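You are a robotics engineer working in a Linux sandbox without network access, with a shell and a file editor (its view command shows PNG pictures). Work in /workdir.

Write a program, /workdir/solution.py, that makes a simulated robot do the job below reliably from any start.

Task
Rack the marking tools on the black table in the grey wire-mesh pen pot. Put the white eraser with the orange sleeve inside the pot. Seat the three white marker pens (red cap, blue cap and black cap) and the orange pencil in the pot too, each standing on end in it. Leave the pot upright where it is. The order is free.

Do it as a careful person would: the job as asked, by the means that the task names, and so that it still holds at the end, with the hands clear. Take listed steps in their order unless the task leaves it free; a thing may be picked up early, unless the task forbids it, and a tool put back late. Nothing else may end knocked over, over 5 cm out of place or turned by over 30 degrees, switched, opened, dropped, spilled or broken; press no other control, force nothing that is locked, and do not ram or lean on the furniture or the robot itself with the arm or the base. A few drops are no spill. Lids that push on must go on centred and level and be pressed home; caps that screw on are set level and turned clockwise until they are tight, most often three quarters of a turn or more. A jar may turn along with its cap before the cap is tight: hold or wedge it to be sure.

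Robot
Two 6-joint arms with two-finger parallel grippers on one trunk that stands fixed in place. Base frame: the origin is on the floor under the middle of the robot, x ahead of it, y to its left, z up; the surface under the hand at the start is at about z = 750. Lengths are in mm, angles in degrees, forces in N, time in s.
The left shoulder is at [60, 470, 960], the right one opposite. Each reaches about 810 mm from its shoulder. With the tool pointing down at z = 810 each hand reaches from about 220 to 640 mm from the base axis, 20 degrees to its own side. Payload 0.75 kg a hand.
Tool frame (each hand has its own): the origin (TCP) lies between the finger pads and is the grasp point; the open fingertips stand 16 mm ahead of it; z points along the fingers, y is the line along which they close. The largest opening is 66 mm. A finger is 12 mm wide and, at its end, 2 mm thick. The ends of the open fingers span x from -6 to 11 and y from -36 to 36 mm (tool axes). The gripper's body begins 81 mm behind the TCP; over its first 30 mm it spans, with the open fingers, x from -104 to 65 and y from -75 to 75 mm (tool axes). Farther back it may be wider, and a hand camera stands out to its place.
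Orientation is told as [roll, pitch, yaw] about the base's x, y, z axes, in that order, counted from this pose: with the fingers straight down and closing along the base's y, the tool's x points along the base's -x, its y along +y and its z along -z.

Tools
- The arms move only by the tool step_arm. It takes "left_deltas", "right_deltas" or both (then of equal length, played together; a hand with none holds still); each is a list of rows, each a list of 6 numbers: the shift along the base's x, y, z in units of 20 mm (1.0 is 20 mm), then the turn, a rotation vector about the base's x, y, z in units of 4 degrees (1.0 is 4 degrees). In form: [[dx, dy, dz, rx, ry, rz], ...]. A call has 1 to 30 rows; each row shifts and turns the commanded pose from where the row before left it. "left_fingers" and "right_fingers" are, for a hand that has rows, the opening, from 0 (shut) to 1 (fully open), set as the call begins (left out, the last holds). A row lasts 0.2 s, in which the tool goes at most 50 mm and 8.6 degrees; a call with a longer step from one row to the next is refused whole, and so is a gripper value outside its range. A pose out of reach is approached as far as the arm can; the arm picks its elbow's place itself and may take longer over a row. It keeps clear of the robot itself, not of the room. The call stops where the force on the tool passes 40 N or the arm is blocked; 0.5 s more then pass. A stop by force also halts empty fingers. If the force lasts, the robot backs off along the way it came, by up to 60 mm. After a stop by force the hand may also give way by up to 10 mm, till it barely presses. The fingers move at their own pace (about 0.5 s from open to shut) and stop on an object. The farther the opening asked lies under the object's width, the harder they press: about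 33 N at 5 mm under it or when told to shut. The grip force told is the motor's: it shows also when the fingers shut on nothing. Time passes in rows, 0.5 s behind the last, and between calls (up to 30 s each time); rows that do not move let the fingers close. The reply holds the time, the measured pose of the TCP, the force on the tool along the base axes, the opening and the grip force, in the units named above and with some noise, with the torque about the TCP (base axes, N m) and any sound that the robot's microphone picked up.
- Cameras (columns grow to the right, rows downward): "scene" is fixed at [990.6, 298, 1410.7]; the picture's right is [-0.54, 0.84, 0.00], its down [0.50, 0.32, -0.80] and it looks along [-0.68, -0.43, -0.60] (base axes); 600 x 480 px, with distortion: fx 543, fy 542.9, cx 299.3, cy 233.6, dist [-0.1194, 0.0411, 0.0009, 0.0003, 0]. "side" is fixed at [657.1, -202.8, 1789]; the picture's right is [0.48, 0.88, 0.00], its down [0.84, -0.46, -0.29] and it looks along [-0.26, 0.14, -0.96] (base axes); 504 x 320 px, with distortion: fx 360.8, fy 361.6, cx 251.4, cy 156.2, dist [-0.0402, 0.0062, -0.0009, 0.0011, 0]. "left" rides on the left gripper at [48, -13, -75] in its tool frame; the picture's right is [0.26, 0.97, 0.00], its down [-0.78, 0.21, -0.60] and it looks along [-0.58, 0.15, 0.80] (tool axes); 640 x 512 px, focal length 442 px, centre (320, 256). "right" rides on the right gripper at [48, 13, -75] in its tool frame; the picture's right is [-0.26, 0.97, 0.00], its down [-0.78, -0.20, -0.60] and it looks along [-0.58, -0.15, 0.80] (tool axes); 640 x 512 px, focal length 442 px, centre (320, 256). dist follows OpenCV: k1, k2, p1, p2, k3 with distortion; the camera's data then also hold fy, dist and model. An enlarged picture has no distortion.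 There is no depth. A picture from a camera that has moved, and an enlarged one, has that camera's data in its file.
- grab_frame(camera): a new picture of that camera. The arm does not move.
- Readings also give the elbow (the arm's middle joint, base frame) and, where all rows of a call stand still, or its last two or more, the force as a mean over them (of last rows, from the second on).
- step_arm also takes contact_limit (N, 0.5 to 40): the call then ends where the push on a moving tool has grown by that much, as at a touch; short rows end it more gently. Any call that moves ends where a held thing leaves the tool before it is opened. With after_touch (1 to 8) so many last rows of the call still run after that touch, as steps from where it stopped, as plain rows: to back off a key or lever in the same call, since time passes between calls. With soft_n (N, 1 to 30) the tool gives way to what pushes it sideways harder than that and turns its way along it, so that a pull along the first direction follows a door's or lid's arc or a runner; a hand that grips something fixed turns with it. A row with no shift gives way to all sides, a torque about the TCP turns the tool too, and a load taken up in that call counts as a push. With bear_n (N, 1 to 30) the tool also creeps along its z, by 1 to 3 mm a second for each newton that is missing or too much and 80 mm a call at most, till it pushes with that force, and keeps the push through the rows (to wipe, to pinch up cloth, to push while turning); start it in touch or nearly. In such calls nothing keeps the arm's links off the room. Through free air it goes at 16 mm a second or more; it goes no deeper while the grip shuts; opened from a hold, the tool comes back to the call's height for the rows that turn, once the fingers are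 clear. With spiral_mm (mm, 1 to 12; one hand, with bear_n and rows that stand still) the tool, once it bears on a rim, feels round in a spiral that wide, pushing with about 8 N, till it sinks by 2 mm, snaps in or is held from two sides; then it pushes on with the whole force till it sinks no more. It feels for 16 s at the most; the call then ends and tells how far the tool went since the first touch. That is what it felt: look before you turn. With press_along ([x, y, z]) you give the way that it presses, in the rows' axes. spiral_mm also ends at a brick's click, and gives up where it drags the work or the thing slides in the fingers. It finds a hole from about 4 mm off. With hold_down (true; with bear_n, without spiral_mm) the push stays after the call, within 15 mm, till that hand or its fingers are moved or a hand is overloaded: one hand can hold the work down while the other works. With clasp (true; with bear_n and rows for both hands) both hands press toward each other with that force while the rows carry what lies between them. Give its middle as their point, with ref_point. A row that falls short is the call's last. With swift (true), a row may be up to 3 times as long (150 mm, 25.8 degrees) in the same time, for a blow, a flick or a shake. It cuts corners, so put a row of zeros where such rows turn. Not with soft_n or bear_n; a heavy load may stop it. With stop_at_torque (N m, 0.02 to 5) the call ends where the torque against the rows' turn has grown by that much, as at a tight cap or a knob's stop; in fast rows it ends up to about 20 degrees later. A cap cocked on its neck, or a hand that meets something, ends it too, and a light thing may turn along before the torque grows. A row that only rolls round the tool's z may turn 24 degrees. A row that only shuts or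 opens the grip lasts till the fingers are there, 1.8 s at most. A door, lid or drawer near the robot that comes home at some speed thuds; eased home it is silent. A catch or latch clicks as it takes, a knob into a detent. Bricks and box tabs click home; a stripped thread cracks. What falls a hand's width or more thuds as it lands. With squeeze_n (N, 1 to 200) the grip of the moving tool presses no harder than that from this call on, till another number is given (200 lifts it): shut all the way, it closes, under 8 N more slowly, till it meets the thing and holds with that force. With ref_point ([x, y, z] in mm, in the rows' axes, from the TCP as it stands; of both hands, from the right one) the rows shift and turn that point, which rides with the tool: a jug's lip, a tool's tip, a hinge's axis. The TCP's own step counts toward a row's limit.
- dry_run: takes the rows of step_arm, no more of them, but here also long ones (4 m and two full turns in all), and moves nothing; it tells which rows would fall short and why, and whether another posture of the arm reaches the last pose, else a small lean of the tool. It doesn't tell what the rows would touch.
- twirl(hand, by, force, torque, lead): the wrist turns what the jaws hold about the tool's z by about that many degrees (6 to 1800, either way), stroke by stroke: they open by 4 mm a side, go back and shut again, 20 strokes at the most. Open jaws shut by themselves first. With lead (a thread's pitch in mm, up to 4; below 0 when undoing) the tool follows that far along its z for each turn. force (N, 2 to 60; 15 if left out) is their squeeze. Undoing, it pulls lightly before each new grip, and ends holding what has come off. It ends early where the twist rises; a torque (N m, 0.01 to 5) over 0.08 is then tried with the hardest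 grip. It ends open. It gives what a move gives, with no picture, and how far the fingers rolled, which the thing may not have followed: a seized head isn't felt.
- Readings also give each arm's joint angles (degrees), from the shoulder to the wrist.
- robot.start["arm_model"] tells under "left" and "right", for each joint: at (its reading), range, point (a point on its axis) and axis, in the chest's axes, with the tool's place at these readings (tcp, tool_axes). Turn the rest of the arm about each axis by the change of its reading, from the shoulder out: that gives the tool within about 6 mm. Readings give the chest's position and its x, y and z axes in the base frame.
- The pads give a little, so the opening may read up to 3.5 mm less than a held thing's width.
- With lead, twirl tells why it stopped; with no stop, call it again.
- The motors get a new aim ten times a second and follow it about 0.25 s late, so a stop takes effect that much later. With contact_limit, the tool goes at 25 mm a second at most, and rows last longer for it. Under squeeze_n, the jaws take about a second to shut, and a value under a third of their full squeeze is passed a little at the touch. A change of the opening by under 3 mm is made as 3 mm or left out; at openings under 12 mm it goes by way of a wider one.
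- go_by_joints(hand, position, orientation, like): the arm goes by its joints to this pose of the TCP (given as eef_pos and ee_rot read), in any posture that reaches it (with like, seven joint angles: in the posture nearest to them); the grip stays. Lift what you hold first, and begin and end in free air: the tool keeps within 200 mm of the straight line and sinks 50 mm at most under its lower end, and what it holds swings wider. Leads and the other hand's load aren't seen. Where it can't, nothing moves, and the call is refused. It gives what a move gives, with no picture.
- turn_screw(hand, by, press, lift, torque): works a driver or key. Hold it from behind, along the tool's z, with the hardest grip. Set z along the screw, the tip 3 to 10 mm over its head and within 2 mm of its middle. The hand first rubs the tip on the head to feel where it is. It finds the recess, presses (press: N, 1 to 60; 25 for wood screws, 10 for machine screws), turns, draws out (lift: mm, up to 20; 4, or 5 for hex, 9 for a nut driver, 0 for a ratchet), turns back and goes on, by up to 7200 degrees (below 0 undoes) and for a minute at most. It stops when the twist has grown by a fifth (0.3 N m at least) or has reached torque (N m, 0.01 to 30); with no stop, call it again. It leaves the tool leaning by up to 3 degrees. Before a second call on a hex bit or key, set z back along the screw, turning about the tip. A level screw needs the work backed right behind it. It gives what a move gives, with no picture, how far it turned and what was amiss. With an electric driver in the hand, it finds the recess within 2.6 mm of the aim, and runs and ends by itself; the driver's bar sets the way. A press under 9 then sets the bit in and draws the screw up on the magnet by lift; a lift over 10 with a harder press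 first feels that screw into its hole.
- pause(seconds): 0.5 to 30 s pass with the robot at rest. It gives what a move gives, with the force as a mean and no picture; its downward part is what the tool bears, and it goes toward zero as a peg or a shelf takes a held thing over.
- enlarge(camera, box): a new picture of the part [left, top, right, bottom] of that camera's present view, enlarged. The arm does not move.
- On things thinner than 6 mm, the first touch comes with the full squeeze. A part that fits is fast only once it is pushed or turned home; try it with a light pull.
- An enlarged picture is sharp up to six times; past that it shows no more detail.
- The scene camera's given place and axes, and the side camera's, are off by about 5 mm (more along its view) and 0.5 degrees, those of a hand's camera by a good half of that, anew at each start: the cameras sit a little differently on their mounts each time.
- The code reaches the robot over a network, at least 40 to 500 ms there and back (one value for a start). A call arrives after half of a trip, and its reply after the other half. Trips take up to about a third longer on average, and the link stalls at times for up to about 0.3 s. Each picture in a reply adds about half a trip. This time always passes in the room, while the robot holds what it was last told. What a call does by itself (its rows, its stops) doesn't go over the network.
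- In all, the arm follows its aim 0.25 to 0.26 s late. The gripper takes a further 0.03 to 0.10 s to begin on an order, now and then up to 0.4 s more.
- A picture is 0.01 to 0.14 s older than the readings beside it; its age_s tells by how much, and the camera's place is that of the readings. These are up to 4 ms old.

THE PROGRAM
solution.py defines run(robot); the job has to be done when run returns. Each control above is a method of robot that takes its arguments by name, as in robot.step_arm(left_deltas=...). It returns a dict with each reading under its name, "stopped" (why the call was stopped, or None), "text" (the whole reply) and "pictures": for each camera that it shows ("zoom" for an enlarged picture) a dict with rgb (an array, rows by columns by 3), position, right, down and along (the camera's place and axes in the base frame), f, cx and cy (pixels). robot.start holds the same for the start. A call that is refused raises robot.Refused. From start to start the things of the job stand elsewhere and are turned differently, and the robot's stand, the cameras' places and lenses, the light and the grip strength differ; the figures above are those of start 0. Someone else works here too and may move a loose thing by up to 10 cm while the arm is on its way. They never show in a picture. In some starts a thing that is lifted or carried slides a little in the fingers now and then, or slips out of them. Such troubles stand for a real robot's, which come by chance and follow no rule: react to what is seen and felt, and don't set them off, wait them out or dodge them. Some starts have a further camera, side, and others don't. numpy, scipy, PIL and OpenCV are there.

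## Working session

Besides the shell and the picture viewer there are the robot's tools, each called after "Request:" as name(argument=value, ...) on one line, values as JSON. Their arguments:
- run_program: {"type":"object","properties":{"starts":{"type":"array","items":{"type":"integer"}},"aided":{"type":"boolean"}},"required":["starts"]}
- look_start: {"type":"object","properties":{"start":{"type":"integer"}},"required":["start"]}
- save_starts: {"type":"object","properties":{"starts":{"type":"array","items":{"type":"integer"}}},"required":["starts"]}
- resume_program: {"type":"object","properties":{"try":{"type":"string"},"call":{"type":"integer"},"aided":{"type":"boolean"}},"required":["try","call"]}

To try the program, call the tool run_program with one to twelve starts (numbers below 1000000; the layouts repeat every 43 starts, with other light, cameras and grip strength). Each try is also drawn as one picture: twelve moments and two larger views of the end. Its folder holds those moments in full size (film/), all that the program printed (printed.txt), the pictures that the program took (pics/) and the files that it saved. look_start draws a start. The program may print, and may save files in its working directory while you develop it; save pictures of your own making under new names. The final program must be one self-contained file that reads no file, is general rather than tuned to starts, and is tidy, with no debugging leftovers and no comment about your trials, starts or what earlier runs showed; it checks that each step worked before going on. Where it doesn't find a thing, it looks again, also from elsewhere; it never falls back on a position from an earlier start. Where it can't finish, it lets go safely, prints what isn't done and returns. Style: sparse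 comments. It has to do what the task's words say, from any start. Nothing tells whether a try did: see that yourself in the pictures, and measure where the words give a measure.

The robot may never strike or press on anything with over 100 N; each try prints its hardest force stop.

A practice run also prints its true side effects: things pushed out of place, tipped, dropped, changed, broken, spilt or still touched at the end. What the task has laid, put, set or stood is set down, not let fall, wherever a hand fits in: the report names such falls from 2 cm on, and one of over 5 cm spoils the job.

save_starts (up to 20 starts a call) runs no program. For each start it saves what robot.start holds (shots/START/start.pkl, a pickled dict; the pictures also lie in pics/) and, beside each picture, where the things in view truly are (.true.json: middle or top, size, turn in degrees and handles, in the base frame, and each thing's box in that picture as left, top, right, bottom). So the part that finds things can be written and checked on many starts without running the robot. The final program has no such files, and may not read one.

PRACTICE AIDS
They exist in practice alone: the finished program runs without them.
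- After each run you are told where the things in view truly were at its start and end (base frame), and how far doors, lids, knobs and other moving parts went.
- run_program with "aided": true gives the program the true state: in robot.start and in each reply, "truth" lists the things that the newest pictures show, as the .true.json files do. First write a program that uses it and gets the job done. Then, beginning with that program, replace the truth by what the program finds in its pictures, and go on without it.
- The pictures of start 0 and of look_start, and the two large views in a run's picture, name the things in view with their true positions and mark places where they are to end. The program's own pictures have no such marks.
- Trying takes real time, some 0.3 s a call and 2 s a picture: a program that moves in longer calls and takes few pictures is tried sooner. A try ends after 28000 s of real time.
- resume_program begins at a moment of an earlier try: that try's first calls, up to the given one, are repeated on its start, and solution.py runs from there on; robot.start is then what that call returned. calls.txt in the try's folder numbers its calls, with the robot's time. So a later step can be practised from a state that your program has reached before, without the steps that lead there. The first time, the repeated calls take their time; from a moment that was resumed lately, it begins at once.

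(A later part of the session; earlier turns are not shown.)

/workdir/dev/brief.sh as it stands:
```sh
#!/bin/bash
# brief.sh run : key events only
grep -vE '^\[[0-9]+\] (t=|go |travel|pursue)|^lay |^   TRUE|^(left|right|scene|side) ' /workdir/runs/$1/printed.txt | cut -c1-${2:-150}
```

Request:
run_program(starts=[0,1,2,3,4,5,6,7], aided=true)

```text
start 0: the program ran to its end; ended at 1269 s after 606 calls; force stops 1, the hardest at 40 N; side effects: none; picture: runs/011_start0/film.png
truly, at the start (base frame, mm): eraser middle [585.0, -126.0, 756.0], turned 102.0 degrees; pen pot middle [500.0, -124.0, 799.0], turned -90.0 degrees; marker pen middle [499.0, 140.0, 759.0], turned -84.0 degrees; marker pen middle [400.0, -8.0, 759.0], turned 166.0 degrees; marker pen middle [492.0, -416.0, 759.0], turned 19.0 degrees; orange pencil middle [360.0, -92.0, 753.0], turned 20.0 degrees; white tailor's chalk middle [350.0, -324.0, 753.0], turned -90.0 degrees
truly, at the end (base frame, mm): eraser middle [664.0, -118.0, 756.0], turned -120.0 degrees; pen pot middle [501.0, -123.0, 799.0], turned -90.0 degrees; marker pen middle [512.0, -101.0, 821.0], turned -80.0 degrees; marker pen middle [525.0, -121.0, 821.0], turned 86.0 degrees; marker pen middle [493.0, -135.0, 821.0], turned -37.0 degrees; orange pencil middle [476.0, -116.0, 817.0], turned -4.0 degrees; white tailor's chalk middle [350.0, -324.0, 753.0], turned -90.0 degrees
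 45.  13.] err 0.7
[594] t=1235 right: pot[-2.8 -1.2 -0.6] m0.38
[595] travel right [ 24.   8. 101.   9.  66. -73.] err 0.6
[596] t=1240 right: pot[-2.8 -1.2 -0.6] m0.59
the pencil isn't where it was
!!!!! RECOVER 596
===== pencil
[599] travel right [ -8. -26. 111.   0.  95.  -8.] err 0.4
lay eraser [ 389.6 -207.1  756. ]
[600] t=1250 scene: era[-271.4  -90.5    0. ] az-63 el0 (T yaw-120 tilt180 z751) m0.38; pot[-2.8 -1.2 -0.6] m0.61
[600] t=1250 scene: 
[601] travel right [39. 12. 95. -1. 56.  2.] err 0.5
[602] t=1257 right: pot[-2.8 -1.2 -0.6] m0.44
[603] t=1257 scene: pot[-2.8 -1.2 -0.6] m0.56
[604] t=1257 side: pot[-2.8 -1.2 -0.6] m0.46
[602] pursue n=1 score 0.37 red[-3.9 -1.2  0.6] az-141 el90 (T yaw-80 tilt90 z754) moved [-0.1 -0.1 -0. ] 0deg ri:0.62/0.8 sc:0.61/1.0 si:-0.11/0.8
[602] pursue n=688 score 0.37 red[-3.9 -1.2  0.6] az-141 el90 (T yaw-80 tilt90 z754) moved [-0.1 -0.1 -0. ] 0deg ri:0.62/0.8 sc:0.61/1.0 si:-0.11/0.8
[602] pursue n=1 score 0.43 blu[-3.6 -1.1  0.4] az-83 el90 (T yaw86 tilt90 z754) moved [0. 0. 0.] 0deg ri:0.44/0.4 sc:0.51/1.0 si:0.33/1.0
[602] pursue n=1 score 0.23 bla[-3.1 -2.9  0.6] az118 el90 (T yaw-37 tilt90 z754) moved [ 0.1  0.3 -0.1] 0deg ri:0.47/1.0 sc:0.51/0.4 si:-0.18/1.0
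[602] pursue n=832 score 0.29 bla[-1.  -1.3  2.5] az153 el90 (T yaw-37 tilt90 z754) moved [2.2 1.9 1.8] 1deg ri:0.24/1.0 sc:0.55/0.4 si:0.20/1.0
[602] pursue n=1 score 0.23 pen[-0.4 -2.2  0.2] az-175 el85 (T yaw-4 tilt94 z753) moved [ 0.3  2.4 -0.1] 3deg ri:0.06/1.0 sc:0.14/0.5 si:0.47/0.8
[602] pursue n=1748 score 0.52 pen[-3.2 -1.4  0.1] az175 el79 (T yaw-4 tilt94 z753) moved [-2.5  3.2 -0.1] 3deg ri:0.35/1.0 sc:0.70/0.6 si:0.50/0.9
   TRUE pen pot [501.0, -123.0, 799.0] yaw -90.0 tilt 0 [750.0, 848.0]
   TRUE marker pen [11. 22. 22.] yaw -80.0 tilt 90 [754.0, 889.0]
   TRUE marker pen [24.  2. 22.] yaw 86.0 tilt 90 [754.0, 889.0]
   TRUE marker pen [ -8. -12.  22.] yaw -37.0 tilt 90 [754.0, 889.0]
   TRUE orange pencil [-25.   7.  18.] yaw -4.0 tilt 94 [753.0, 880.0]
[605] travel right [ -8. -26. 111.   0.  95.  -8.] err 0.5
strays []
Not done: the eraser isn't in the pot.
cpu 198 calls 606 pictures 294 attempts {'eraser': 15, 'pencil': 4, 'red marker': 1, 'blue marker': 3, 'black marker': 2}
left [ 0.8 -0.2  0.1 -3.1  0.8  5.6] [ 2.6 -0.2 -0.2] [ 0.9 -1.   3. ] sd [0.4 0.5 0.9]
right [-0.5  0.   0.2  0.7  2.3 -1.8] [ 4.5 -1.2  0.7] [-0.8  2.1  6. ] sd [0.3 0.4 0.4]
scene [-1.  -3.7  4.2] [ 0.3 -0.1 -0.2]
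side [-7.1  2.8  2.6] [-0.2 -0.3 -0.2]

start 1: the program ran to its end; ended at 925 s after 504 calls; force stops 0; side effects: none; picture: runs/011_start1/film.png
truly, at the start (base frame, mm): eraser middle [555.0, -109.0, 756.0], turned 82.0 degrees; pen pot middle [450.0, 112.0, 799.0], turned -90.0 degrees; marker pen middle [561.0, 199.0, 759.0], turned 13.0 degrees; marker pen middle [395.0, 285.0, 759.0], turned 52.0 degrees; marker pen middle [356.0, -208.0, 759.0], turned 1.0 degrees; orange pencil middle [255.0, -13.0, 753.0], turned 71.0 degrees; white tailor's chalk middle [300.0, -88.0, 753.0], turned -90.0 degrees
truly, at the end (base frame, mm): eraser middle [485.0, -32.0, 781.0], turned 105.0 degrees; pen pot middle [450.0, 112.0, 799.0], turned -90.0 degrees; marker pen middle [469.0, 96.0, 821.0], turned -114.0 degrees; marker pen middle [470.0, 120.0, 821.0], turned -100.0 degrees; marker pen middle [435.0, 99.0, 821.0], turned 34.0 degrees; orange pencil middle [449.0, 138.0, 817.0], turned 91.0 degrees
63.] miss 1.9 off [ 0.  -0.7  2.8] w 6.3 F [-3.8, 2.1, 8.2]
[494] grip 16 -> 16.2 tool [445.6 156.6 861.3] lowest 848.7
[495] go [446. 160. 886.] miss 2.0 off [ 0.2  0.4 -3.3] w 16.2 F [-2.6, -0.8, -9.5]
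[496] go [ 447.  179. 1015.] miss 1.2 off [ 1.1 -0.2 -1. ] w 16.2 F [-0.9, -0.6, -9.5]
[498] travel left [-43.   8. 101.   3.  56.  -4.] err 0.5
[499] t=905 left: pot[-1.2 -0.5 -0.3] m0.56
[500] t=905 scene: pot[-1.3 -0.5 -0.3] m0.51
[501] t=905 side: pot[-1.3 -0.4 -0.3] m0.51
[499] pursue n=1 score 0.40 red[-2.9 -0.4  0.6] az-139 el90 (T yaw-114 tilt90 z754) moved [-0.3  0.  -0. ] 0deg le:0.56/1.0 sc:0.32/1.0 si:0.31/1.0
[499] pursue n=661 score 0.40 red[-2.9 -0.4  0.6] az-139 el90 (T yaw-114 tilt90 z754) moved [-0.3  0.  -0. ] 0deg le:0.56/1.0 sc:0.32/1.0 si:0.31/1.0
[499] pursue n=1 score 0.39 blu[-0.7 -1.6  0.2] az138 el90 (T yaw-100 tilt90 z754) moved [ 0.1 -0.5 -0.1] 1deg le:0.48/0.8 sc:0.26/1.0 si:0.43/0.8
[499] pursue n=666 score 0.39 blu[-0.7 -1.6  0.2] az138 el90 (T yaw-100 tilt90 z754) moved [ 0.1 -0.5 -0.1] 1deg le:0.48/0.8 sc:0.26/1.0 si:0.43/0.8
[499] pursue n=1 score 0.27 bla[-1.9  1.2  0.2] az-22 el89 (T yaw34 tilt90 z754) moved [ 0.2  0.  -1. ] 1deg le:0.39/1.0 sc:0.45/0.5 si:0.01/1.0
[499] pursue n=834 score 0.27 bla[-1.9  1.2  0.2] az-22 el89 (T yaw34 tilt90 z754) moved [ 0.2  0.  -1. ] 1deg le:0.39/1.0 sc:0.45/0.5 si:0.01/1.0
[499] pursue n=1 score 0.15 pen[-0.9 -3.9  1.7] az82 el84 (T yaw91 tilt101 z754) moved [ 1.7 -0.1 -0.1] 3deg le:0.15/1.0 sc:0.16/0.4 si:0.00/0.0
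[499] pursue n=1774 score 0.54 pen[-1.7  0.1  0.9] az90 el79 (T yaw91 tilt101 z754) moved [ 0.9  4.  -0.9] 3deg le:0.52/1.0 sc:0.57/0.6 si:0.00/0.0
   TRUE pen pot [450.0, 112.0, 799.0] yaw -90.0 tilt 0 [750.0, 848.0]
   TRUE marker pen [ 19. -16.  22.] yaw -114.0 tilt 90 [754.0, 889.0]
   TRUE marker pen [20.  8. 22.] yaw -100.0 tilt 90 [754.0, 889.0]
   TRUE marker pen [-15. -13.  22.] yaw 34.0 tilt 90 [754.0, 889.0]
   TRUE orange pencil [-1. 26. 18.] yaw 91.0 tilt 101 [754.0, 881.0]
[502] travel left [  8. -26. 111.   0.  95.   8.] err 0.4
strays []
strays []
Not done: the eraser isn't in the pot.
cpu 157 calls 504 pictures 264 attempts {'eraser': 14, 'pencil': 1, 'red marker': 2, 'blue marker': 1, 'black marker': 1}
left [ 0.5 -0.1  0.2 -2.5  0.   3.6] [-0.6  2.8  2.3] [ 1.8 -2.1 -3.7] sd [0.3 0.4 0.5]
right [-0.7 -0.1  0.1  2.2  2.4 -0.7] [ 4.8 -0.5  0.6] [ 2.7 -2.3 -1.3] sd [0.4 0.6 0.7]
scene [-6.8  0.8 -2. ] [ 0.  -0.4 -0.2]
side [ 1.7 -5.5  1.7] [ 0.3  0.1 -0. ]

start 2: the program ran to its end; ended at 657 s after 434 calls; force stops 1, the hardest at 45 N; side effects: none; picture: runs/011_start2/film.png
truly, at the start (base frame, mm): eraser middle [503.0, 48.0, 756.0], turned 143.0 degrees; pen pot middle [486.0, 239.0, 799.0], turned 14.0 degrees; marker pen middle [543.0, 408.0, 759.0], turned -88.0 degrees; marker pen middle [397.0, 365.0, 759.0], turned 147.0 degrees; marker pen middle [383.0, -48.0, 759.0], turned 88.0 degrees; orange pencil middle [267.0, 274.0, 753.0], turned -127.0 degrees; narrow tape roll middle [727.0, -627.0, 754.0], turned -152.0 degrees
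truly, at the end (base frame, mm): eraser middle [490.0, 250.0, 785.0], turned 36.0 degrees; pen pot middle [485.0, 240.0, 799.0], turned 14.0 degrees; marker pen middle [509.0, 234.0, 821.0], turned -109.0 degrees; marker pen middle [464.0, 226.0, 821.0], turned -87.0 degrees; marker pen middle [460.0, 250.0, 822.0], turned -82.0 degrees; orange pencil middle [492.0, 214.0, 817.0], turned 106.0 degrees
9
plan left cost 0.0 pot slant 50 tool [392. 344. 767.] az -70 cpu 80
[421] travel left [-14.   3. 120. -12.  52.  61.] err 0.4
[422] t=632 left: pot[ 1.6  0.3 -0.5] m0.61
[423] travel left [-37. -16. 127.   4.  61. -31.] err 0.6
[424] t=636 left: pot[ 1.6  0.3 -0.5] m0.66
the black marker isn't where it was
!!!!! RECOVER 424
===== black marker
[427] travel left [  8. -26. 111.   0.  95.   8.] err 0.4
[428] t=643 scene: pot[ 1.6  0.3 -0.5] m0.48
[428] t=643 scene: 
[429] travel left [-28.  -1. 111.  -1.  55.  -2.] err 0.3
[430] t=650 left: pot[ 1.6  0.3 -0.5] m0.66
[431] t=650 scene: pot[ 1.6  0.3 -0.5] m0.63
[432] t=650 side: pot[ 1.6  0.3 -0.6] m0.65
[430] pursue n=1 score 0.36 era[ 2.1 -0.  -0.6] az-36 el89 (T yaw36 tilt90 z754) moved [-0.   0.  -0.1] 0deg le:0.44/0.5 sc:0.07/0.4 si:0.58/0.4
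[430] pursue n=762 score 0.36 era[ 2.1 -0.  -0.6] az-36 el89 (T yaw36 tilt90 z754) moved [-0.   0.  -0.1] 0deg le:0.44/0.5 sc:0.07/0.4 si:0.58/0.4
[430] pursue n=1 score 0.61 red[0.1 0.5 1. ] az-61 el90 (T yaw-109 tilt90 z754) moved [0. 0. 0.] 0deg le:0.54/0.5 sc:0.58/1.0 si:0.71/0.8
[430] pursue n=1 score 0.51 blu[ 2.7 -0.5  0.1] az-162 el90 (T yaw-87 tilt90 z754) moved [ 0.  0. -0.] 0deg le:0.43/1.0 sc:0.64/1.0 si:0.46/1.0
[430] pursue n=1 score 0.49 pen[ 1.5 -0.1 -0.1] az-73 el79 (T yaw106 tilt96 z753) moved [ 0.1  0.1 -0.5] 0deg le:0.34/0.2 sc:0.38/1.0 si:0.64/1.0
[430] pursue n=1 score 0.51 bla[ 3.5 -0.7 -0.6] az-42 el89 (T yaw-82 tilt90 z754) moved [-0.3  0.3 -0.4] 1deg le:0.57/1.0 sc:0.30/0.2 si:0.53/1.0
[430] pursue n=494 score 0.51 bla[ 3.5 -0.7 -0.6] az-42 el89 (T yaw-82 tilt90 z754) moved [-0.3  0.3 -0.4] 1deg le:0.57/1.0 sc:0.30/0.2 si:0.53/1.0
   TRUE eraser [  5.  10. -14.] yaw 36.0 tilt 90 [754.0, 816.0]
   TRUE pen pot [485.0, 240.0, 799.0] yaw 14.0 tilt 0 [750.0, 848.0]
   TRUE marker pen [24. -6. 22.] yaw -109.0 tilt 90 [754.0, 889.0]
   TRUE marker pen [-21. -14.  22.] yaw -87.0 tilt 90 [754.0, 889.0]
   TRUE marker pen [-25.  10.  23.] yaw -82.0 tilt 90 [754.0, 889.0]
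   TRUE orange pencil [  7. -26.  18.] yaw 106.0 tilt 96 [753.0, 881.0]
[433] travel left [  8. -26. 111.   0.  95.   8.] err 0.2
strays []
cpu 100 calls 434 pictures 157 attempts {'eraser': 3, 'pencil': 2, 'red marker': 2, 'blue marker': 3, 'black marker': 4}
left [-0.  -0.4  0.5  0.9 -0.6  1.9] [ 1.5 -2.9 -0.2] [ 3.4 -1.3  1.8] sd [0.2 0.3 0.4]
right [0. 0. 0. 0. 0. 0.] [0. 0. 0.] [0. 0. 0.] sd [2.2 2.2 3.5]
scene [4.2 0.8 7.4] [-0.  -0.   0.2]
side [ 2.1  0.2 -0.3] [0.1 0.2 0.4]

start 3: the program ran to its end; ended at 985 s after 510 calls; force stops 4, the hardest at 40 N; side effects: none; picture: runs/011_start3/film.png
truly, at the start (base frame, mm): eraser middle [532.0, 120.0, 756.0], turned -24.0 degrees; pen pot middle [569.0, 245.0, 799.0], turned -97.0 degrees; marker pen middle [452.0, 356.0, 759.0], turned -86.0 degrees; marker pen middle [243.0, 350.0, 759.0], turned 81.0 degrees; marker pen middle [434.0, 87.0, 759.0], turned -85.0 degrees; orange pencil middle [350.0, 197.0, 753.0], turned -41.0 degrees; narrow cloth offcut middle [665.0, -329.0, 751.0], its own corners [[595.0, -275.0, 751.0], [649.0, -378.0, 752.0], [732.0, -349.0, 750.0], [734.0, -295.0, 762.0]], 100% lying open; curl of ravelled yarn middle [702.0, -303.0, 755.0], its own corners [[703.0, -291.0, 753.0], [689.0, -304.0, 751.0], [698.0, -314.0, 755.0], [720.0, -305.0, 760.0]], 100% lying open
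truly, at the end (base frame, mm): eraser middle [585.0, 245.0, 785.0], turned 120.0 degrees; pen pot middle [569.0, 245.0, 799.0], turned -97.0 degrees; marker pen middle [583.0, 225.0, 821.0], turned -95.0 degrees; marker pen middle [576.0, 269.0, 821.0], turned 166.0 degrees; marker pen middle [547.0, 246.0, 821.0], turned -65.0 degrees; orange pencil middle [557.0, 221.0, 817.0], turned 58.0 degrees
  8.] err 0.2
[500] t=964 scene: pot[-1.3  1.2 -0.3] m0.47
[500] t=964 scene: 
[501] travel left [-23.  12.  94.  -2.  60.   4.] err 0.4
[502] t=969 left: pot[-1.3  1.2 -0.3] m0.63
[503] t=969 scene: pot[-1.3  1.3 -0.3] m0.60
[504] t=969 side: pot[-1.3  1.2 -0.3] m0.68
[502] pursue n=1 score 0.67 red[-2.9  1.1  1.1] az155 el90 (T yaw-95 tilt90 z754) moved [-0.  0. -0.] 0deg le:0.83/0.5 sc:0.54/1.0 si:0.66/1.0
[502] pursue n=1 score 0.59 blu[-2.3 -0.6  0.7] az60 el90 (T yaw166 tilt90 z754) moved [-0.1 -0.  -0. ] 0deg le:0.52/1.0 sc:0.44/0.8 si:0.84/0.6
[502] pursue n=1 score 0.53 bla[-3.   0.4  0.8] az117 el90 (T yaw-65 tilt90 z754) moved [-0. -0.  0.] 0deg le:0.42/1.0 sc:0.57/0.6 si:0.60/1.0
[502] pursue n=1 score 0.47 pen[-1.5  0.9  0.9] az-124 el80 (T yaw58 tilt80 z753) moved [-0.   0.  -0.1] 0deg le:0.58/0.8 sc:0.42/1.0 si:0.40/1.0
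[502] pursue n=1 score 0.23 era[-1.3  1.2  2.3] az116 el89 (T yaw120 tilt90 z754) moved [-0.2  0.4 -2.4] 1deg le:0.19/0.6 sc:0.30/0.6 si:0.10/0.1
[502] pursue n=736 score 0.23 era[-1.3  1.2  2.3] az116 el89 (T yaw120 tilt90 z754) moved [-0.2  0.4 -2.4] 1deg le:0.19/0.6 sc:0.30/0.6 si:0.10/0.1
[505] travel left [-38.  36.  56.  13.  87. -82.] err 0.3
[506] t=977 left: pot[-1.3  1.2 -0.3] m0.39
[507] t=977 scene: pot[-1.3  1.2 -0.3] m0.49
[508] t=977 side: pot[-1.3  1.3 -0.3] m0.27
[506] pursue n=1 score 0.27 era[ 0.9 -1.9  4.4] az-53 el88 (T yaw120 tilt90 z754) moved [ 2.  -2.7 -0.2] 3deg le:0.36/0.2 sc:0.32/0.6 si:-0.09/0.1
[506] pursue n=736 score 0.27 era[ 0.9 -1.9  4.4] az-53 el88 (T yaw120 tilt90 z754) moved [ 2.  -2.7 -0.2] 3deg le:0.36/0.2 sc:0.32/0.6 si:-0.09/0.1
   TRUE eraser [ 16.   0. -14.] yaw 120.0 tilt 90 [754.0, 816.0]
   TRUE pen pot [569.0, 245.0, 799.0] yaw -97.0 tilt 0 [750.0, 848.0]
   TRUE marker pen [ 14. -20.  22.] yaw -95.0 tilt 90 [754.0, 889.0]
   TRUE marker pen [ 7. 24. 22.] yaw 166.0 tilt 90 [754.0, 889.0]
   TRUE marker pen [-22.   1.  22.] yaw -65.0 tilt 90 [754.0, 889.0]
   TRUE orange pencil [-12. -24.  18.] yaw 58.0 tilt 80 [753.0, 881.0]
[509] travel left [  8. -26. 111.   0.  95.   8.] err 0.7
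strays ['eraser']
Not done: the eraser isn't in the pot.
cpu 133 calls 510 pictures 197 attempts {'eraser': 5, 'pencil': 5, 'red marker': 2, 'blue marker': 3, 'black marker': 1}
left [-0.2 -0.2  0.4  2.1 -1.3 -3.2] [-4.7 -4.9  1.3] [0.8 1.2 3.2] sd [0.2 0.3 0.3]
right [0. 0. 0. 0. 0. 0.] [0. 0. 0.] [0. 0. 0.] sd [2.2 2.2 3.5]
scene [2.3 6.  3.2] [-0.4 -0.9 -0.3]
side [ 0.9  2.2 -1.3] [-0.1 -0.4  0.2]

start 4: the program ran to its end; ended at 831 s after 456 calls; force stops 1, the hardest at 40 N; side effects: none; picture: runs/011_start4/film.png
truly, at the start (base frame, mm): eraser middle [384.0, 100.0, 756.0], turned 107.0 degrees; pen pot middle [442.0, 229.0, 799.0], turned -52.0 degrees; marker pen middle [559.0, 375.0, 759.0], turned 29.0 degrees; marker pen middle [312.0, 354.0, 759.0], turned -42.0 degrees; marker pen middle [510.0, -37.0, 759.0], turned -112.0 degrees; orange pencil middle [302.0, 207.0, 753.0], turned 117.0 degrees; narrow cloth offcut middle [665.0, -329.0, 751.0], its own corners [[595.0, -275.0, 751.0], [649.0, -378.0, 752.0], [732.0, -349.0, 750.0], [734.0, -295.0, 762.0]], 100% lying open
truly, at the end (base frame, mm): eraser middle [440.0, 236.0, 785.0], turned 156.0 degrees; pen pot middle [438.0, 227.0, 799.0], turned -49.0 degrees; marker pen middle [462.0, 228.0, 821.0], turned -119.0 degrees; marker pen middle [451.0, 207.0, 821.0], turned -8.0 degrees; marker pen middle [432.0, 213.0, 821.0], turned 47.0 degrees; orange pencil middle [424.0, 248.0, 816.0], turned -60.0 degrees
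15 el78 (T yaw-60 tilt93 z798) m0.77; pot[-1.6 -0.3 -0.6] m0.62
[446] go [426. 267. 885.] miss 1.3 off [-0.2 -0.2 -1.2] w 6.5 F [5.1, 0.5, 4.7]
[447] go [428. 264. 871.] miss 1.1 off [-0.2 -0.2  1.7] w 6.5 F [-14.0, 3.9, 9.6]
[448] grip 16 -> 15.4 tool [427.9 263.7 869.4] lowest 855.5
[449] go [425. 268. 894.] miss 1.7 off [ 0.7  0.7 -2.3] w 15.4 F [18.7, -3.9, -5.7]
[450] go [ 411.  293. 1023.] miss 1.4 off [ 1.2 -0.7  0. ] w 15.4 F [-1.3, -0.9, -9.0]
[451] travel left [-30.  -7. 118.  -5.  54.   6.] err 0.5
[452] t=824 left: pot[-1.3 -0.6 -0.6] m0.64
[453] t=824 scene: pot[-1.5 -0.4 -0.6] m0.63
[454] t=824 side: pot[-1.6 -0.4 -0.6] m0.59
[452] pursue n=1 score 0.15 era[ 5.3 10.1  0.6] az80 el88 (T yaw156 tilt90 z754) moved [1.  0.3 0.7] 2deg le:0.01/0.7 sc:0.00/0.0 si:0.32/0.5
[452] pursue n=574 score 0.15 era[ 5.3 10.1  0.6] az80 el88 (T yaw156 tilt90 z754) moved [1.  0.3 0.7] 2deg le:0.01/0.7 sc:0.00/0.0 si:0.32/0.5
[452] pursue n=1 score 0.54 red[-2.2 -0.3  0.8] az85 el90 (T yaw-119 tilt90 z754) moved [-0.6 -0.8  0.4] 1deg le:0.48/0.7 sc:0.50/0.7 si:0.69/0.4
[452] pursue n=1 score 0.55 blu[-1.5 -2.   0.7] az57 el90 (T yaw-8 tilt90 z754) moved [ 0.  -0.2  0.2] 0deg le:0.60/0.5 sc:0.57/1.0 si:0.51/1.0
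[452] pursue n=1 score 0.54 bla[-2.1  0.3  0.1] az13 el90 (T yaw47 tilt90 z754) moved [ 0.2 -0.1 -0.1] 0deg le:0.54/1.0 sc:0.46/0.6 si:0.63/1.0
[452] pursue n=1 score 0.46 pen[-3.  -4.6  1.4] az110 el75 (T yaw-60 tilt94 z753) moved [-1.   0.9  0.5] 3deg le:0.12/1.0 sc:0.59/0.3 si:0.75/1.0
[452] pursue n=1543 score 0.60 pen[-1.8 -1.1  1. ] az117 el77 (T yaw-60 tilt94 z753) moved [0.2 4.4 0.1] 1deg le:0.46/1.0 sc:0.56/0.3 si:0.76/1.0
   TRUE eraser [  2.   9. -14.] yaw 156.0 tilt 90 [754.0, 816.0]
   TRUE pen pot [438.0, 227.0, 799.0] yaw -49.0 tilt 0 [750.0, 848.0]
   TRUE marker pen [24.  1. 22.] yaw -119.0 tilt 90 [754.0, 889.0]
   TRUE marker pen [ 13. -20.  22.] yaw -8.0 tilt 90 [754.0, 889.0]
   TRUE marker pen [ -6. -14.  22.] yaw 47.0 tilt 90 [754.0, 889.0]
   TRUE orange pencil [-14.  21.  17.] yaw -60.0 tilt 94 [753.0, 880.0]
[455] travel left [  8. -26. 111.   0.  95.   8.] err 0.3
strays []
cpu 113 calls 456 pictures 186 attempts {'eraser': 6, 'pencil': 1, 'red marker': 1, 'blue marker': 3, 'black marker': 1}
left [-1.6  0.2 -0.1  4.8 -1.1 -4.9] [-5.3 -2.2  1.5] [1.3 1.3 4.9] sd [0.3 0.4 0.4]
right [ 0.7 -0.   0.3 -1.7 -1.4  0.4] [0.8 3.3 0.1] [ 0.8  1.8 -4.1] sd [0.4 0.5 0.7]
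scene [ 6.2 -5.9  5.6] [0.4 0.1 0.2]
side [0.8 4.5 3. ] [0.3 0.2 0.2]

start 5: the program ran to its end; ended at 655 s after 322 calls; force stops 2, the hardest at 40 N; side effects: none; picture: runs/011_start5/film.png
truly, at the start (base frame, mm): eraser middle [385.0, -333.0, 756.0], turned 95.0 degrees; pen pot middle [450.0, -180.0, 799.0], turned -90.0 degrees; marker pen middle [601.0, 50.0, 759.0], turned 59.0 degrees; marker pen middle [422.0, 70.0, 759.0], turned 167.0 degrees; marker pen middle [270.0, -428.0, 759.0], turned -90.0 degrees; orange pencil middle [325.0, -83.0, 753.0], turned 94.0 degrees; white tailor's chalk middle [300.0, -380.0, 753.0], turned -90.0 degrees; narrow cloth offcut middle [665.0, -379.0, 751.0], its own corners [[595.0, -325.0, 751.0], [649.0, -428.0, 752.0], [732.0, -399.0, 750.0], [734.0, -345.0, 762.0]], 100% lying open
truly, at the end (base frame, mm): eraser middle [450.0, -174.0, 785.0], turned -51.0 degrees; pen pot middle [452.0, -178.0, 799.0], turned -90.0 degrees; marker pen middle [472.0, -167.0, 821.0], turned -47.0 degrees; marker pen middle [474.0, -191.0, 821.0], turned 74.0 degrees; marker pen middle [435.0, -190.0, 821.0], turned -57.0 degrees; orange pencil middle [455.0, -204.0, 817.0], turned -92.0 degrees; white tailor's chalk middle [300.0, -380.0, 753.0], turned -90.0 degrees
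az-93 el82 (T yaw-89 tilt98 z798) m0.76; pot[-2.3 -3.  -0.3] m0.59
[310] t=622 side: pen[-2.8 -1.9  1. ] az-90 el82 (T yaw-89 tilt98 z798) m0.90; pot[-2.3 -3.  -0.3] m0.60
[311] go [ 452. -229.  871.] miss 1.5 off [-0.9  0.3 -0.5] w 6.3 F [-12.5, -2.8, 6.8]
[312] go [ 452. -227.  858.] miss 1.9 off [1.1 0.4 2.4] w 6.3 F [-13.4, -4.4, 10.6]
[313] grip 16 -> 16.3 tool [ 452.7 -226.3  860. ] lowest 847.1
[314] go [ 453. -230.  885.] miss 2.0 off [-1.1  0.7 -2.5] w 16.3 F [11.8, 2.9, -10.4]
[315] go [ 452. -248. 1009.] miss 1.3 off [-1.1 -0.4 -0.8] w 16.3 F [1.9, 2.5, -8.2]
[317] travel right [ 36.   0. 110.   1.  55.   0.] err 0.1
[318] t=646 right: pot[-2.  -3.1 -0.3] m0.48
[319] t=646 scene: pot[-2.1 -2.7 -0.3] m0.55
[320] t=646 side: pot[-2.2 -2.8 -0.3] m0.56
[318] pursue n=1 score 0.43 era[-2.5 -2.5  0.1] az120 el89 (T yaw-51 tilt90 z754) moved [ 0.1  0.1 -0. ] 0deg ri:0.40/0.5 sc:0.35/0.4 si:0.52/1.0
[318] pursue n=1 score 0.51 red[-2.7 -3.9  0.9] az-53 el90 (T yaw-47 tilt90 z754) moved [0.1 0.1 0. ] 0deg ri:0.28/0.3 sc:0.55/1.0 si:0.60/1.0
[318] pursue n=1 score 0.47 blu[-1.1 -2.7  0.7] az153 el90 (T yaw74 tilt90 z754) moved [ 0.1  0.1 -0.1] 0deg ri:0.27/0.8 sc:0.64/1.0 si:0.50/1.0
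[318] pursue n=1 score 0.58 bla[-1.2 -2.   0.1] az33 el90 (T yaw-57 tilt90 z754) moved [ 0.2  0.1 -0.1] 0deg ri:0.53/1.0 sc:0.76/0.3 si:0.54/1.0
[318] pursue n=1 score 0.47 pen[-2.5 -3.   1.6] az-94 el79 (T yaw-92 tilt101 z754) moved [-0.9 -2.9  0.4] 3deg ri:0.40/1.0 sc:0.14/0.2 si:0.74/0.5
[318] pursue n=1421 score 0.47 pen[-2.5 -3.   1.6] az-94 el79 (T yaw-92 tilt101 z754) moved [-0.9 -2.9  0.4] 3deg ri:0.40/1.0 sc:0.14/0.2 si:0.74/0.5
   TRUE eraser [ -2.   4. -14.] yaw -51.0 tilt 90 [754.0, 816.0]
   TRUE pen pot [452.0, -178.0, 799.0] yaw -90.0 tilt 0 [750.0, 848.0]
   TRUE marker pen [20. 11. 22.] yaw -47.0 tilt 90 [754.0, 889.0]
   TRUE marker pen [ 22. -13.  22.] yaw 74.0 tilt 90 [754.0, 889.0]
   TRUE marker pen [-17. -12.  22.] yaw -57.0 tilt 90 [754.0, 889.0]
   TRUE orange pencil [  3. -26.  18.] yaw -92.0 tilt 101 [754.0, 881.0]
[321] travel right [ -8. -26. 111.   0.  95.  -8.] err 0.3
strays []
cpu 64 calls 322 pictures 111 attempts {'eraser': 3, 'pencil': 1, 'red marker': 1, 'blue marker': 2, 'black marker': 1}
left [ 0.6 -0.2  0.  -3.4  2.3 -0.7] [ 8.1  1.6 -1.2] [ 1.3 -2.6 -0.5] sd [0.4 0.8 1. ]
right [ 0.2  0.2 -0.  -1.2 -0.5 -0.5] [-6.2 -1.7  2.4] [ 1.1 -0.5  3.6] sd [0.3 0.4 0.4]
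scene [-0.2 -3.5 -1.1] [0.  0.1 0.2]
side [ 2.6  1.9 -2.1] [ 0.3  0.1 -0.2]

start 6: the program ran to its end; ended at 1036 s after 497 calls; force stops 5, the hardest at 45 N; side effects: none; picture: runs/011_start6/film.png
truly, at the start (base frame, mm): eraser middle [470.0, 104.0, 756.0], turned 4.0 degrees; pen pot middle [462.0, 193.0, 799.0], turned -156.0 degrees; marker pen middle [611.0, 249.0, 759.0], turned 117.0 degrees; marker pen middle [274.0, 339.0, 759.0], turned 151.0 degrees; marker pen middle [419.0, -138.0, 759.0], turned 47.0 degrees; orange pencil middle [311.0, 251.0, 753.0], turned 163.0 degrees; white tailor's chalk middle [300.0, -29.0, 753.0], turned -90.0 degrees
truly, at the end (base frame, mm): eraser middle [465.0, 198.0, 785.0], turned 60.0 degrees; pen pot middle [462.0, 193.0, 799.0], turned -156.0 degrees; marker pen middle [482.0, 189.0, 821.0], turned -121.0 degrees; marker pen middle [468.0, 168.0, 821.0], turned 141.0 degrees; marker pen middle [446.0, 208.0, 821.0], turned -124.0 degrees; orange pencil middle [435.0, 188.0, 817.0], turned -1.0 degrees
65. -64.] err 0.4
[487] t=1012 left: pot[ 7.3  0.5 -0.7] m0.57
the pencil isn't where it was
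!!!!! RECOVER 487
===== pencil
[490] travel left [  8. -26. 111.   0.  95.   8.] err 0.5
[491] t=1020 scene: pot[ 7.3  0.5 -0.7] m0.49
[491] t=1020 scene: 
[492] travel left [-32.   1. 109.  -6.  57.  -1.] err 0.3
[493] t=1026 left: pot[ 7.3  0.5 -0.7] m0.59
[494] t=1026 scene: pot[ 7.3  0.5 -0.7] m0.55
[495] t=1026 side: pot[ 7.3  0.5 -0.7] m0.53
[493] pursue n=1 score 0.32 era[10.3 -2.6 -0.3] az123 el86 (T yaw60 tilt90 z754) moved [0.1 0.2 0. ] 1deg le:0.00/0.0 sc:-0.23/0.2 si:0.53/0.5
[493] pursue n=708 score 0.32 era[10.3 -2.6 -0.3] az123 el86 (T yaw60 tilt90 z754) moved [0.1 0.2 0. ] 1deg le:0.00/0.0 sc:-0.23/0.2 si:0.53/0.5
[493] pursue n=1 score 0.47 red[ 8.6 -0.9  0.5] az142 el90 (T yaw-121 tilt90 z754) moved [ 0.1 -0.1  0. ] 0deg le:0.61/0.2 sc:0.52/1.0 si:0.36/0.8
[493] pursue n=1 score 0.36 blu[ 6.  -0.1  0.4] az-170 el90 (T yaw141 tilt90 z754) moved [ 0.1 -0.1 -0. ] 0deg le:0.23/0.8 sc:0.51/1.0 si:0.32/1.0
[493] pursue n=464 score 0.36 blu[ 6.  -0.1  0.4] az-170 el90 (T yaw141 tilt90 z754) moved [ 0.1 -0.1 -0. ] 0deg le:0.23/0.8 sc:0.51/1.0 si:0.32/1.0
[493] pursue n=1 score 0.52 bla[6.3 0.3 0.7] az164 el90 (T yaw-124 tilt90 z754) moved [ 0.1 -0.1 -0. ] 0deg le:0.47/1.0 sc:0.47/0.6 si:0.61/0.9
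[493] pursue n=1 score 0.49 pen[7.3 0.4 0.7] az178 el82 (T yaw-1 tilt99 z753) moved [-5.1 -0.6 -1.8] 0deg le:0.31/1.0 sc:0.57/0.9 si:0.57/1.0
[493] pursue n=1460 score 0.49 pen[7.3 0.4 0.7] az178 el82 (T yaw-1 tilt99 z753) moved [-5.1 -0.6 -1.8] 0deg le:0.31/1.0 sc:0.57/0.9 si:0.57/1.0
   TRUE eraser [  3.   5. -14.] yaw 60.0 tilt 90 [754.0, 816.0]
   TRUE pen pot [462.0, 193.0, 799.0] yaw -156.0 tilt 0 [750.0, 848.0]
   TRUE marker pen [20. -4. 22.] yaw -121.0 tilt 90 [754.0, 889.0]
   TRUE marker pen [  6. -25.  22.] yaw 141.0 tilt 90 [754.0, 889.0]
   TRUE marker pen [-16.  15.  22.] yaw -124.0 tilt 90 [754.0, 889.0]
   TRUE orange pencil [-27.  -5.  18.] yaw -1.0 tilt 99 [753.0, 881.0]
[496] travel left [  8. -26. 111.   0.  95.   8.] err 0.3
strays ['pencil']
Not done: the pencil isn't in the pot.
cpu 115 calls 497 pictures 176 attempts {'eraser': 3, 'pencil': 5, 'red marker': 1, 'blue marker': 5, 'black marker': 4}
left [-1.8  0.  -0.2  5.5 -2.4  1.4] [-2.7 -2.7 -0.5] [-0.2 -1.2  1.6] sd [0.3 0.4 0.4]
right [-0.6  0.  -0.2  2.   0.2 -0.2] [ 8.8 -2.5 -1.4] [0.9 0.8 2.1] sd [0.4 0.9 1.1]
scene [8.  7.4 0.6] [0.3 0.3 0.2]
side [ 2.4  2.2 -3.3] [-0.4 -0.6  0.1]

start 7: the program ran to its end; ended at 885 s after 489 calls; force stops 3, the hardest at 40 N; side effects: none; picture: runs/011_start7/film.png
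truly, at the start (base frame, mm): eraser middle [383.0, 111.0, 756.0], turned -161.0 degrees; pen pot middle [532.0, 161.0, 799.0], turned 104.0 degrees; marker pen middle [414.0, 331.0, 759.0], turned -91.0 degrees; marker pen middle [281.0, 327.0, 759.0], turned -84.0 degrees; marker pen middle [403.0, -124.0, 759.0], turned -112.0 degrees; orange pencil middle [373.0, 196.0, 753.0], turned -143.0 degrees; white tailor's chalk middle [250.0, -39.0, 753.0], turned -90.0 degrees
truly, at the end (base frame, mm): eraser middle [540.0, 156.0, 785.0], turned -52.0 degrees; pen pot middle [532.0, 161.0, 799.0], turned 105.0 degrees; marker pen middle [554.0, 172.0, 821.0], turned -98.0 degrees; marker pen middle [529.0, 138.0, 821.0], turned 4.0 degrees; marker pen middle [508.0, 159.0, 821.0], turned -86.0 degrees; orange pencil middle [533.0, 188.0, 818.0], turned 114.0 degrees
536. 207. 866.] miss 0.9 off [ 0.6 -0.6  0.4] w 5.6 F [-20.4, 3.7, 5.8]
[480] grip 15 -> 15.8 tool [537.6 205.9 866. ] lowest 852.5
[481] go [536. 209. 891.] miss 3.8 off [-1.1  0.5 -6. ] w 15.8 F [14.6, -3.6, -9.1]
[482] go [ 525.  223. 1018.] miss 1.7 off [ 0.3  0.4 -2.7] w 15.8 F [-1.8, -1.2, -9.0]
[484] travel left [-35.  14.  92.   3.  59.  -1.] err 0.4
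[485] t=873 left: pot[ 3.6  0.2 -0.8] m0.55
[486] t=873 scene: pot[ 3.3 -0.  -0.8] m0.52
[487] t=873 side: pot[ 3.4 -0.  -0.9] m0.49
[485] pursue n=1 score 0.25 era[ 3.2  0.6 -1.6] az-32 el87 (T yaw-52 tilt90 z754) moved [ 0.1 -0.1 -0.3] 1deg le:0.32/1.0 sc:0.10/1.0 si:0.34/0.5
[485] pursue n=951 score 0.25 era[ 3.2  0.6 -1.6] az-32 el87 (T yaw-52 tilt90 z754) moved [ 0.1 -0.1 -0.3] 1deg le:0.32/1.0 sc:0.10/1.0 si:0.34/0.5
[485] pursue n=1 score 0.61 red[ 2.1 -0.7  0.7] az170 el90 (T yaw-98 tilt90 z754) moved [ 0.  -0.1  0. ] 0deg le:0.66/0.7 sc:0.52/0.6 si:0.63/0.9
[485] pursue n=1 score 0.38 blu[3.7 1.  0.3] az158 el90 (T yaw4 tilt90 z754) moved [ 0.  -0.1 -0.3] 0deg le:0.30/1.0 sc:0.38/0.8 si:0.46/1.0
[485] pursue n=816 score 0.38 blu[3.7 1.  0.3] az158 el90 (T yaw4 tilt90 z754) moved [ 0.  -0.1 -0.3] 0deg le:0.30/1.0 sc:0.38/0.8 si:0.46/1.0
[485] pursue n=1 score 0.51 pen[ 3.3 -0.6 -2.3] az118 el81 (T yaw114 tilt84 z754) moved [-0.4  2.1 -0.6] 1deg le:0.47/1.0 sc:0.48/1.0 si:0.57/1.0
[485] pursue n=1759 score 0.51 pen[ 3.3 -0.6 -2.3] az118 el81 (T yaw114 tilt84 z754) moved [-0.4  2.1 -0.6] 1deg le:0.47/1.0 sc:0.48/1.0 si:0.57/1.0
   TRUE eraser [  8.  -5. -14.] yaw -52.0 tilt 90 [754.0, 816.0]
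   TRUE pen pot [532.0, 161.0, 799.0] yaw 105.0 tilt 0 [750.0, 848.0]
   TRUE marker pen [22. 11. 22.] yaw -98.0 tilt 90 [754.0, 889.0]
   TRUE marker pen [ -3. -23.  22.] yaw 4.0 tilt 90 [754.0, 889.0]
   TRUE marker pen [-24.  -2.  22.] yaw -86.0 tilt 90 [754.0, 889.0]
   TRUE orange pencil [ 1. 27. 19.] yaw 114.0 tilt 84 [754.0, 882.0]
[488] travel left [  8. -26. 111.   0.  95.   8.] err 0.4
strays ['eraser', 'pencil']
Not done: the eraser isn't in the pot.
Not done: the black marker isn't in the pot.
Not done: the pencil isn't in the pot.
cpu 108 calls 489 pictures 173 attempts {'eraser': 3, 'pencil': 5, 'red marker': 1, 'blue marker': 1, 'black marker': 14}
left [ 0.9 -0.5  0.8 -3.  -0.4  0.5] [4.8 2.3 1.4] [-1.6 -3.   1.2] sd [0.3 0.4 0.4]
right [ 0.3  0.1 -0.2 -0.7 -0.7 -1.9] [1.4 1.8 0.9] [-0.4  1.2  0.5] sd [0.4 0.8 1. ]
scene [-3.8  0.9  1.2] [-0.4 -0.1 -0.2]
side [-5.9  1.2 -2.8] [ 0.  -0.5  0. ]
```

```bash
cd /workdir/dev && for s in 0 1; do echo "#### $s"; ./brief.sh 011_start$s 140 | grep -v '=====' | grep -v RECOVER | head -75; done
```

```text
#### 0
[1] jump left
[2] jump right
plan right cost 3.0 lay slant 43 tool [ 587. -151.  770.] az 112 cpu 12
[30] grip 0 -> 22.1 tool [ 585.7 -148.9  770.5] lowest 751.6
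[36] STOP stopped in row 6 (right hand): the held thing left the tool; the commanded pose is now the measured one
[36] TEXT ['stopped in row 6 (right hand): the held thing left the tool; the commanded pose is now the measured one']
the right arm stopped: stopped in row 6 (right hand): the held thing left the tool; the commanded pose is now the measured one
[40] jump right
plan right cost 2.4 stand slant 55 tool [342. -92. 768.] az -161 cpu 30
the eraser isn't where it was
the eraser can't be found
the eraser can't be found
plan right cost 2.6 stand slant 55 tool [344. -92. 768.] az -160 cpu 99
the eraser isn't where it was
the eraser can't be found
plan left cost 0.7 pot slant 66 tool [491. 192. 768.] az -84 cpu 127
[337] grip 0 -> 15.6 tool [490.7 190.4 769. ] lowest 751.1
lower pot cost 0.5 foot [10.  20.   0.7] top [ 10.   20.  135.7] az -75
[369] grip 27 -> 27.5 tool [505.2 -92.9 874. ] lowest 863.3
plan right cost 0.0 pot slant 50 tool [340.   3. 767.] az -14 cpu 135
[389] grip 0 -> 19.1 tool [340.7   4.7 768.2] lowest 750.8
[391] STOP stopped in row 7 (right hand): the held thing left the tool; the commanded pose is now the measured one
[391] TEXT ['stopped in row 7 (right hand): the held thing left the tool; the commanded pose is now the measured one']
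the right arm stopped: stopped in row 7 (right hand): the held thing left the tool; the commanded pose is now the measured one
[392] STOP stopped in row 1 (right hand): the held thing left the tool; the commanded pose is now the measured one
[392] TEXT ['stopped in row 1 (right hand): the held thing left the tool; the commanded pose is now the measured one']
[397] jump right
plan right cost 0.1 pot slant 58 tool [333.  -0. 768.] az -13 cpu 139
[409] grip 0 -> 18.8 tool [335.7   2.7 768.6] lowest 750.7
[411] STOP stopped in row 7 (right hand): the held thing left the tool; the commanded pose is now the measured one
[411] TEXT ['stopped in row 7 (right hand): the held thing left the tool; the commanded pose is now the measured one']
the right arm stopped: stopped in row 7 (right hand): the held thing left the tool; the commanded pose is now the measured one
[417] jump right
plan right cost 0.1 pot slant 58 tool [327.  -2. 768.] az -12 cpu 143
[429] grip 0 -> 19.0 tool [329.1   1.9 768.7] lowest 750.7
lower pot cost 0.0 foot [22.5  0.   0.7] top [ 22.5   0.  135.7] az 105
[452] grip 27 -> 27.7 tool [ 524.  -135.1  876.1] lowest 865.2
plan right cost 0.8 lay slant -90 tool [ 496. -411.  766.] az 18 cpu 151
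[469] grip 0 -> 15.6 tool [ 497.8 -414.   764.9] lowest 748.9
lower lay cost 0.6 foot [ 444.8 -342.4  759. ] top [ 575.2 -377.6  759. ] az -15
[483] grip 27 -> 26.5 tool [ 522.  -363.1  766. ] lowest 749.8
plan right cost 0.4 pot slant 43 tool [ 453. -345.  767.] az -15 cpu 153
[495] grip 0 -> 15.6 tool [ 455.4 -345.2  767.4] lowest 750.8
lower pot cost 0.0 foot [-10.  -15.    0.7] top [-10.  -15.  135.7] az -31
[517] grip 28 -> 27.5 tool [ 480.6 -134.6  878.3] lowest 864.1
plan right cost 0.7 pot slant 66 tool [ 311. -110.  768.] az 20 cpu 160
[540] STOP stopped in row 1 (right hand): the force on the tool passed its limit at 40 N (the readings are from after the stop); the command
[540] grip 0 -> 18.2 tool [ 312.3 -110.3  768.3] lowest 750.4
[541] grip 26 -> 25.8 tool [ 312.6 -110.8  768.4] lowest 750.4
the fingers missed the pencil
plan right cost 2.7 pot slant 66 tool [ 311. -110.  768.] az 20 cpu 160
[546] jump right
[555] grip 0 -> 6.5 tool [ 311.8 -107.7  768.3] lowest 750.4
lower pot cost 0.1 foot [-15.    2.5   0.7] top [-32.8   2.5 127.4] az -43
[582] grip 15 -> 15.8 tool [ 458.  -108.1  863.4] lowest 849.6
strays ['pencil']
plan right cost 1.2 lay slant 78 tool [ 376. -189.  767.] az 34 cpu 181
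the pencil isn't where it was
strays []
Not done: the eraser isn't in the pot.
cpu 198 calls 606 pictures 294 attempts {'eraser': 15, 'pencil': 4, 'red marker': 1, 'blue marker': 3, 'black marker': 2}
#### 1
[1] jump left
[2] jump right
plan right cost 3.2 stand slant 48 tool [ 549. -139.  767.] az 82 cpu 19
[30] grip 0 -> 20.7 tool [ 550.3 -134.6  769.1] lowest 751.8
lower stand cost 3.1 foot [480. -30. 750.] top [480. -30. 812.] az 15
[46] grip 28 -> 27.9 tool [468.  -31.9 810.6] lowest 797.5
plan left cost 3.9 pot slant -31 tool [480. -24. 818.] az -75 cpu 28
the eraser isn't where it was
the eraser can't be found
the eraser can't be found
the eraser can't be found
plan left cost 0.1 lay slant -102 tool [564. 201. 767.] az 12 cpu 109
[308] grip 0 -> 15.6 tool [563.6 201.  767.9] lowest 750.6
lower lay cost 0.1 foot [570.  277.5 759. ] top [570.  142.5 759. ] az -90
[324] grip 26 -> 26.4 tool [569.3 206.7 769.4] lowest 752.0
plan left cost 0.1 pot slant 50 tool [569. 269. 767.] az -90 cpu 111
[337] grip 0 -> 15.6 tool [572.2 269.2 769.5] lowest 752.0
lower pot cost 0.0 foot [ 17.5 -15.    0.4] top [ 17.5 -15.  135.4] az -106
[362] grip 27 -> 27.6 tool [468.8 106.1 880.9] lowest 868.0
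plan left cost 0.0 pot slant 50 tool [429. 332. 767.] az -128 cpu 119
[379] grip 0 -> 18.9 tool [431.2 331.3 769.4] lowest 752.0
lower pot cost 0.0 foot [20.   7.5  0.4] top [ 20.    7.5 135.4] az -106
[404] grip 28 -> 27.9 tool [470.5 128.2 879.4] lowest 866.5
plan right cost 0.4 pot slant 50 tool [ 412. -205.  767.] az -179 cpu 125
[424] grip 0 -> 19.2 tool [ 413.6 -206.3  769.2] lowest 751.8
lower pot cost 0.1 foot [-17.5 -12.5   0.3] top [-17.5 -12.5 135.3] az 30
[448] grip 27 -> 27.0 tool [421.9  93.4 880.5] lowest 867.8
plan left cost 0.4 pot slant 43 tool [269.  34. 767.] az -109 cpu 131
[468] grip 0 -> 6.3 tool [273.3  32.7 768. ] lowest 751.3
lower pot cost 0.3 foot [-2.5 15.   0.3] top [ -2.5  32.8 127.1] az -91
[494] grip 16 -> 16.2 tool [445.6 156.6 861.3] lowest 848.7
strays []
strays []
Not done: the eraser isn't in the pot.
cpu 157 calls 504 pictures 264 attempts {'eraser': 14, 'pencil': 1, 'red marker': 2, 'blue marker': 1, 'black marker': 1}
```

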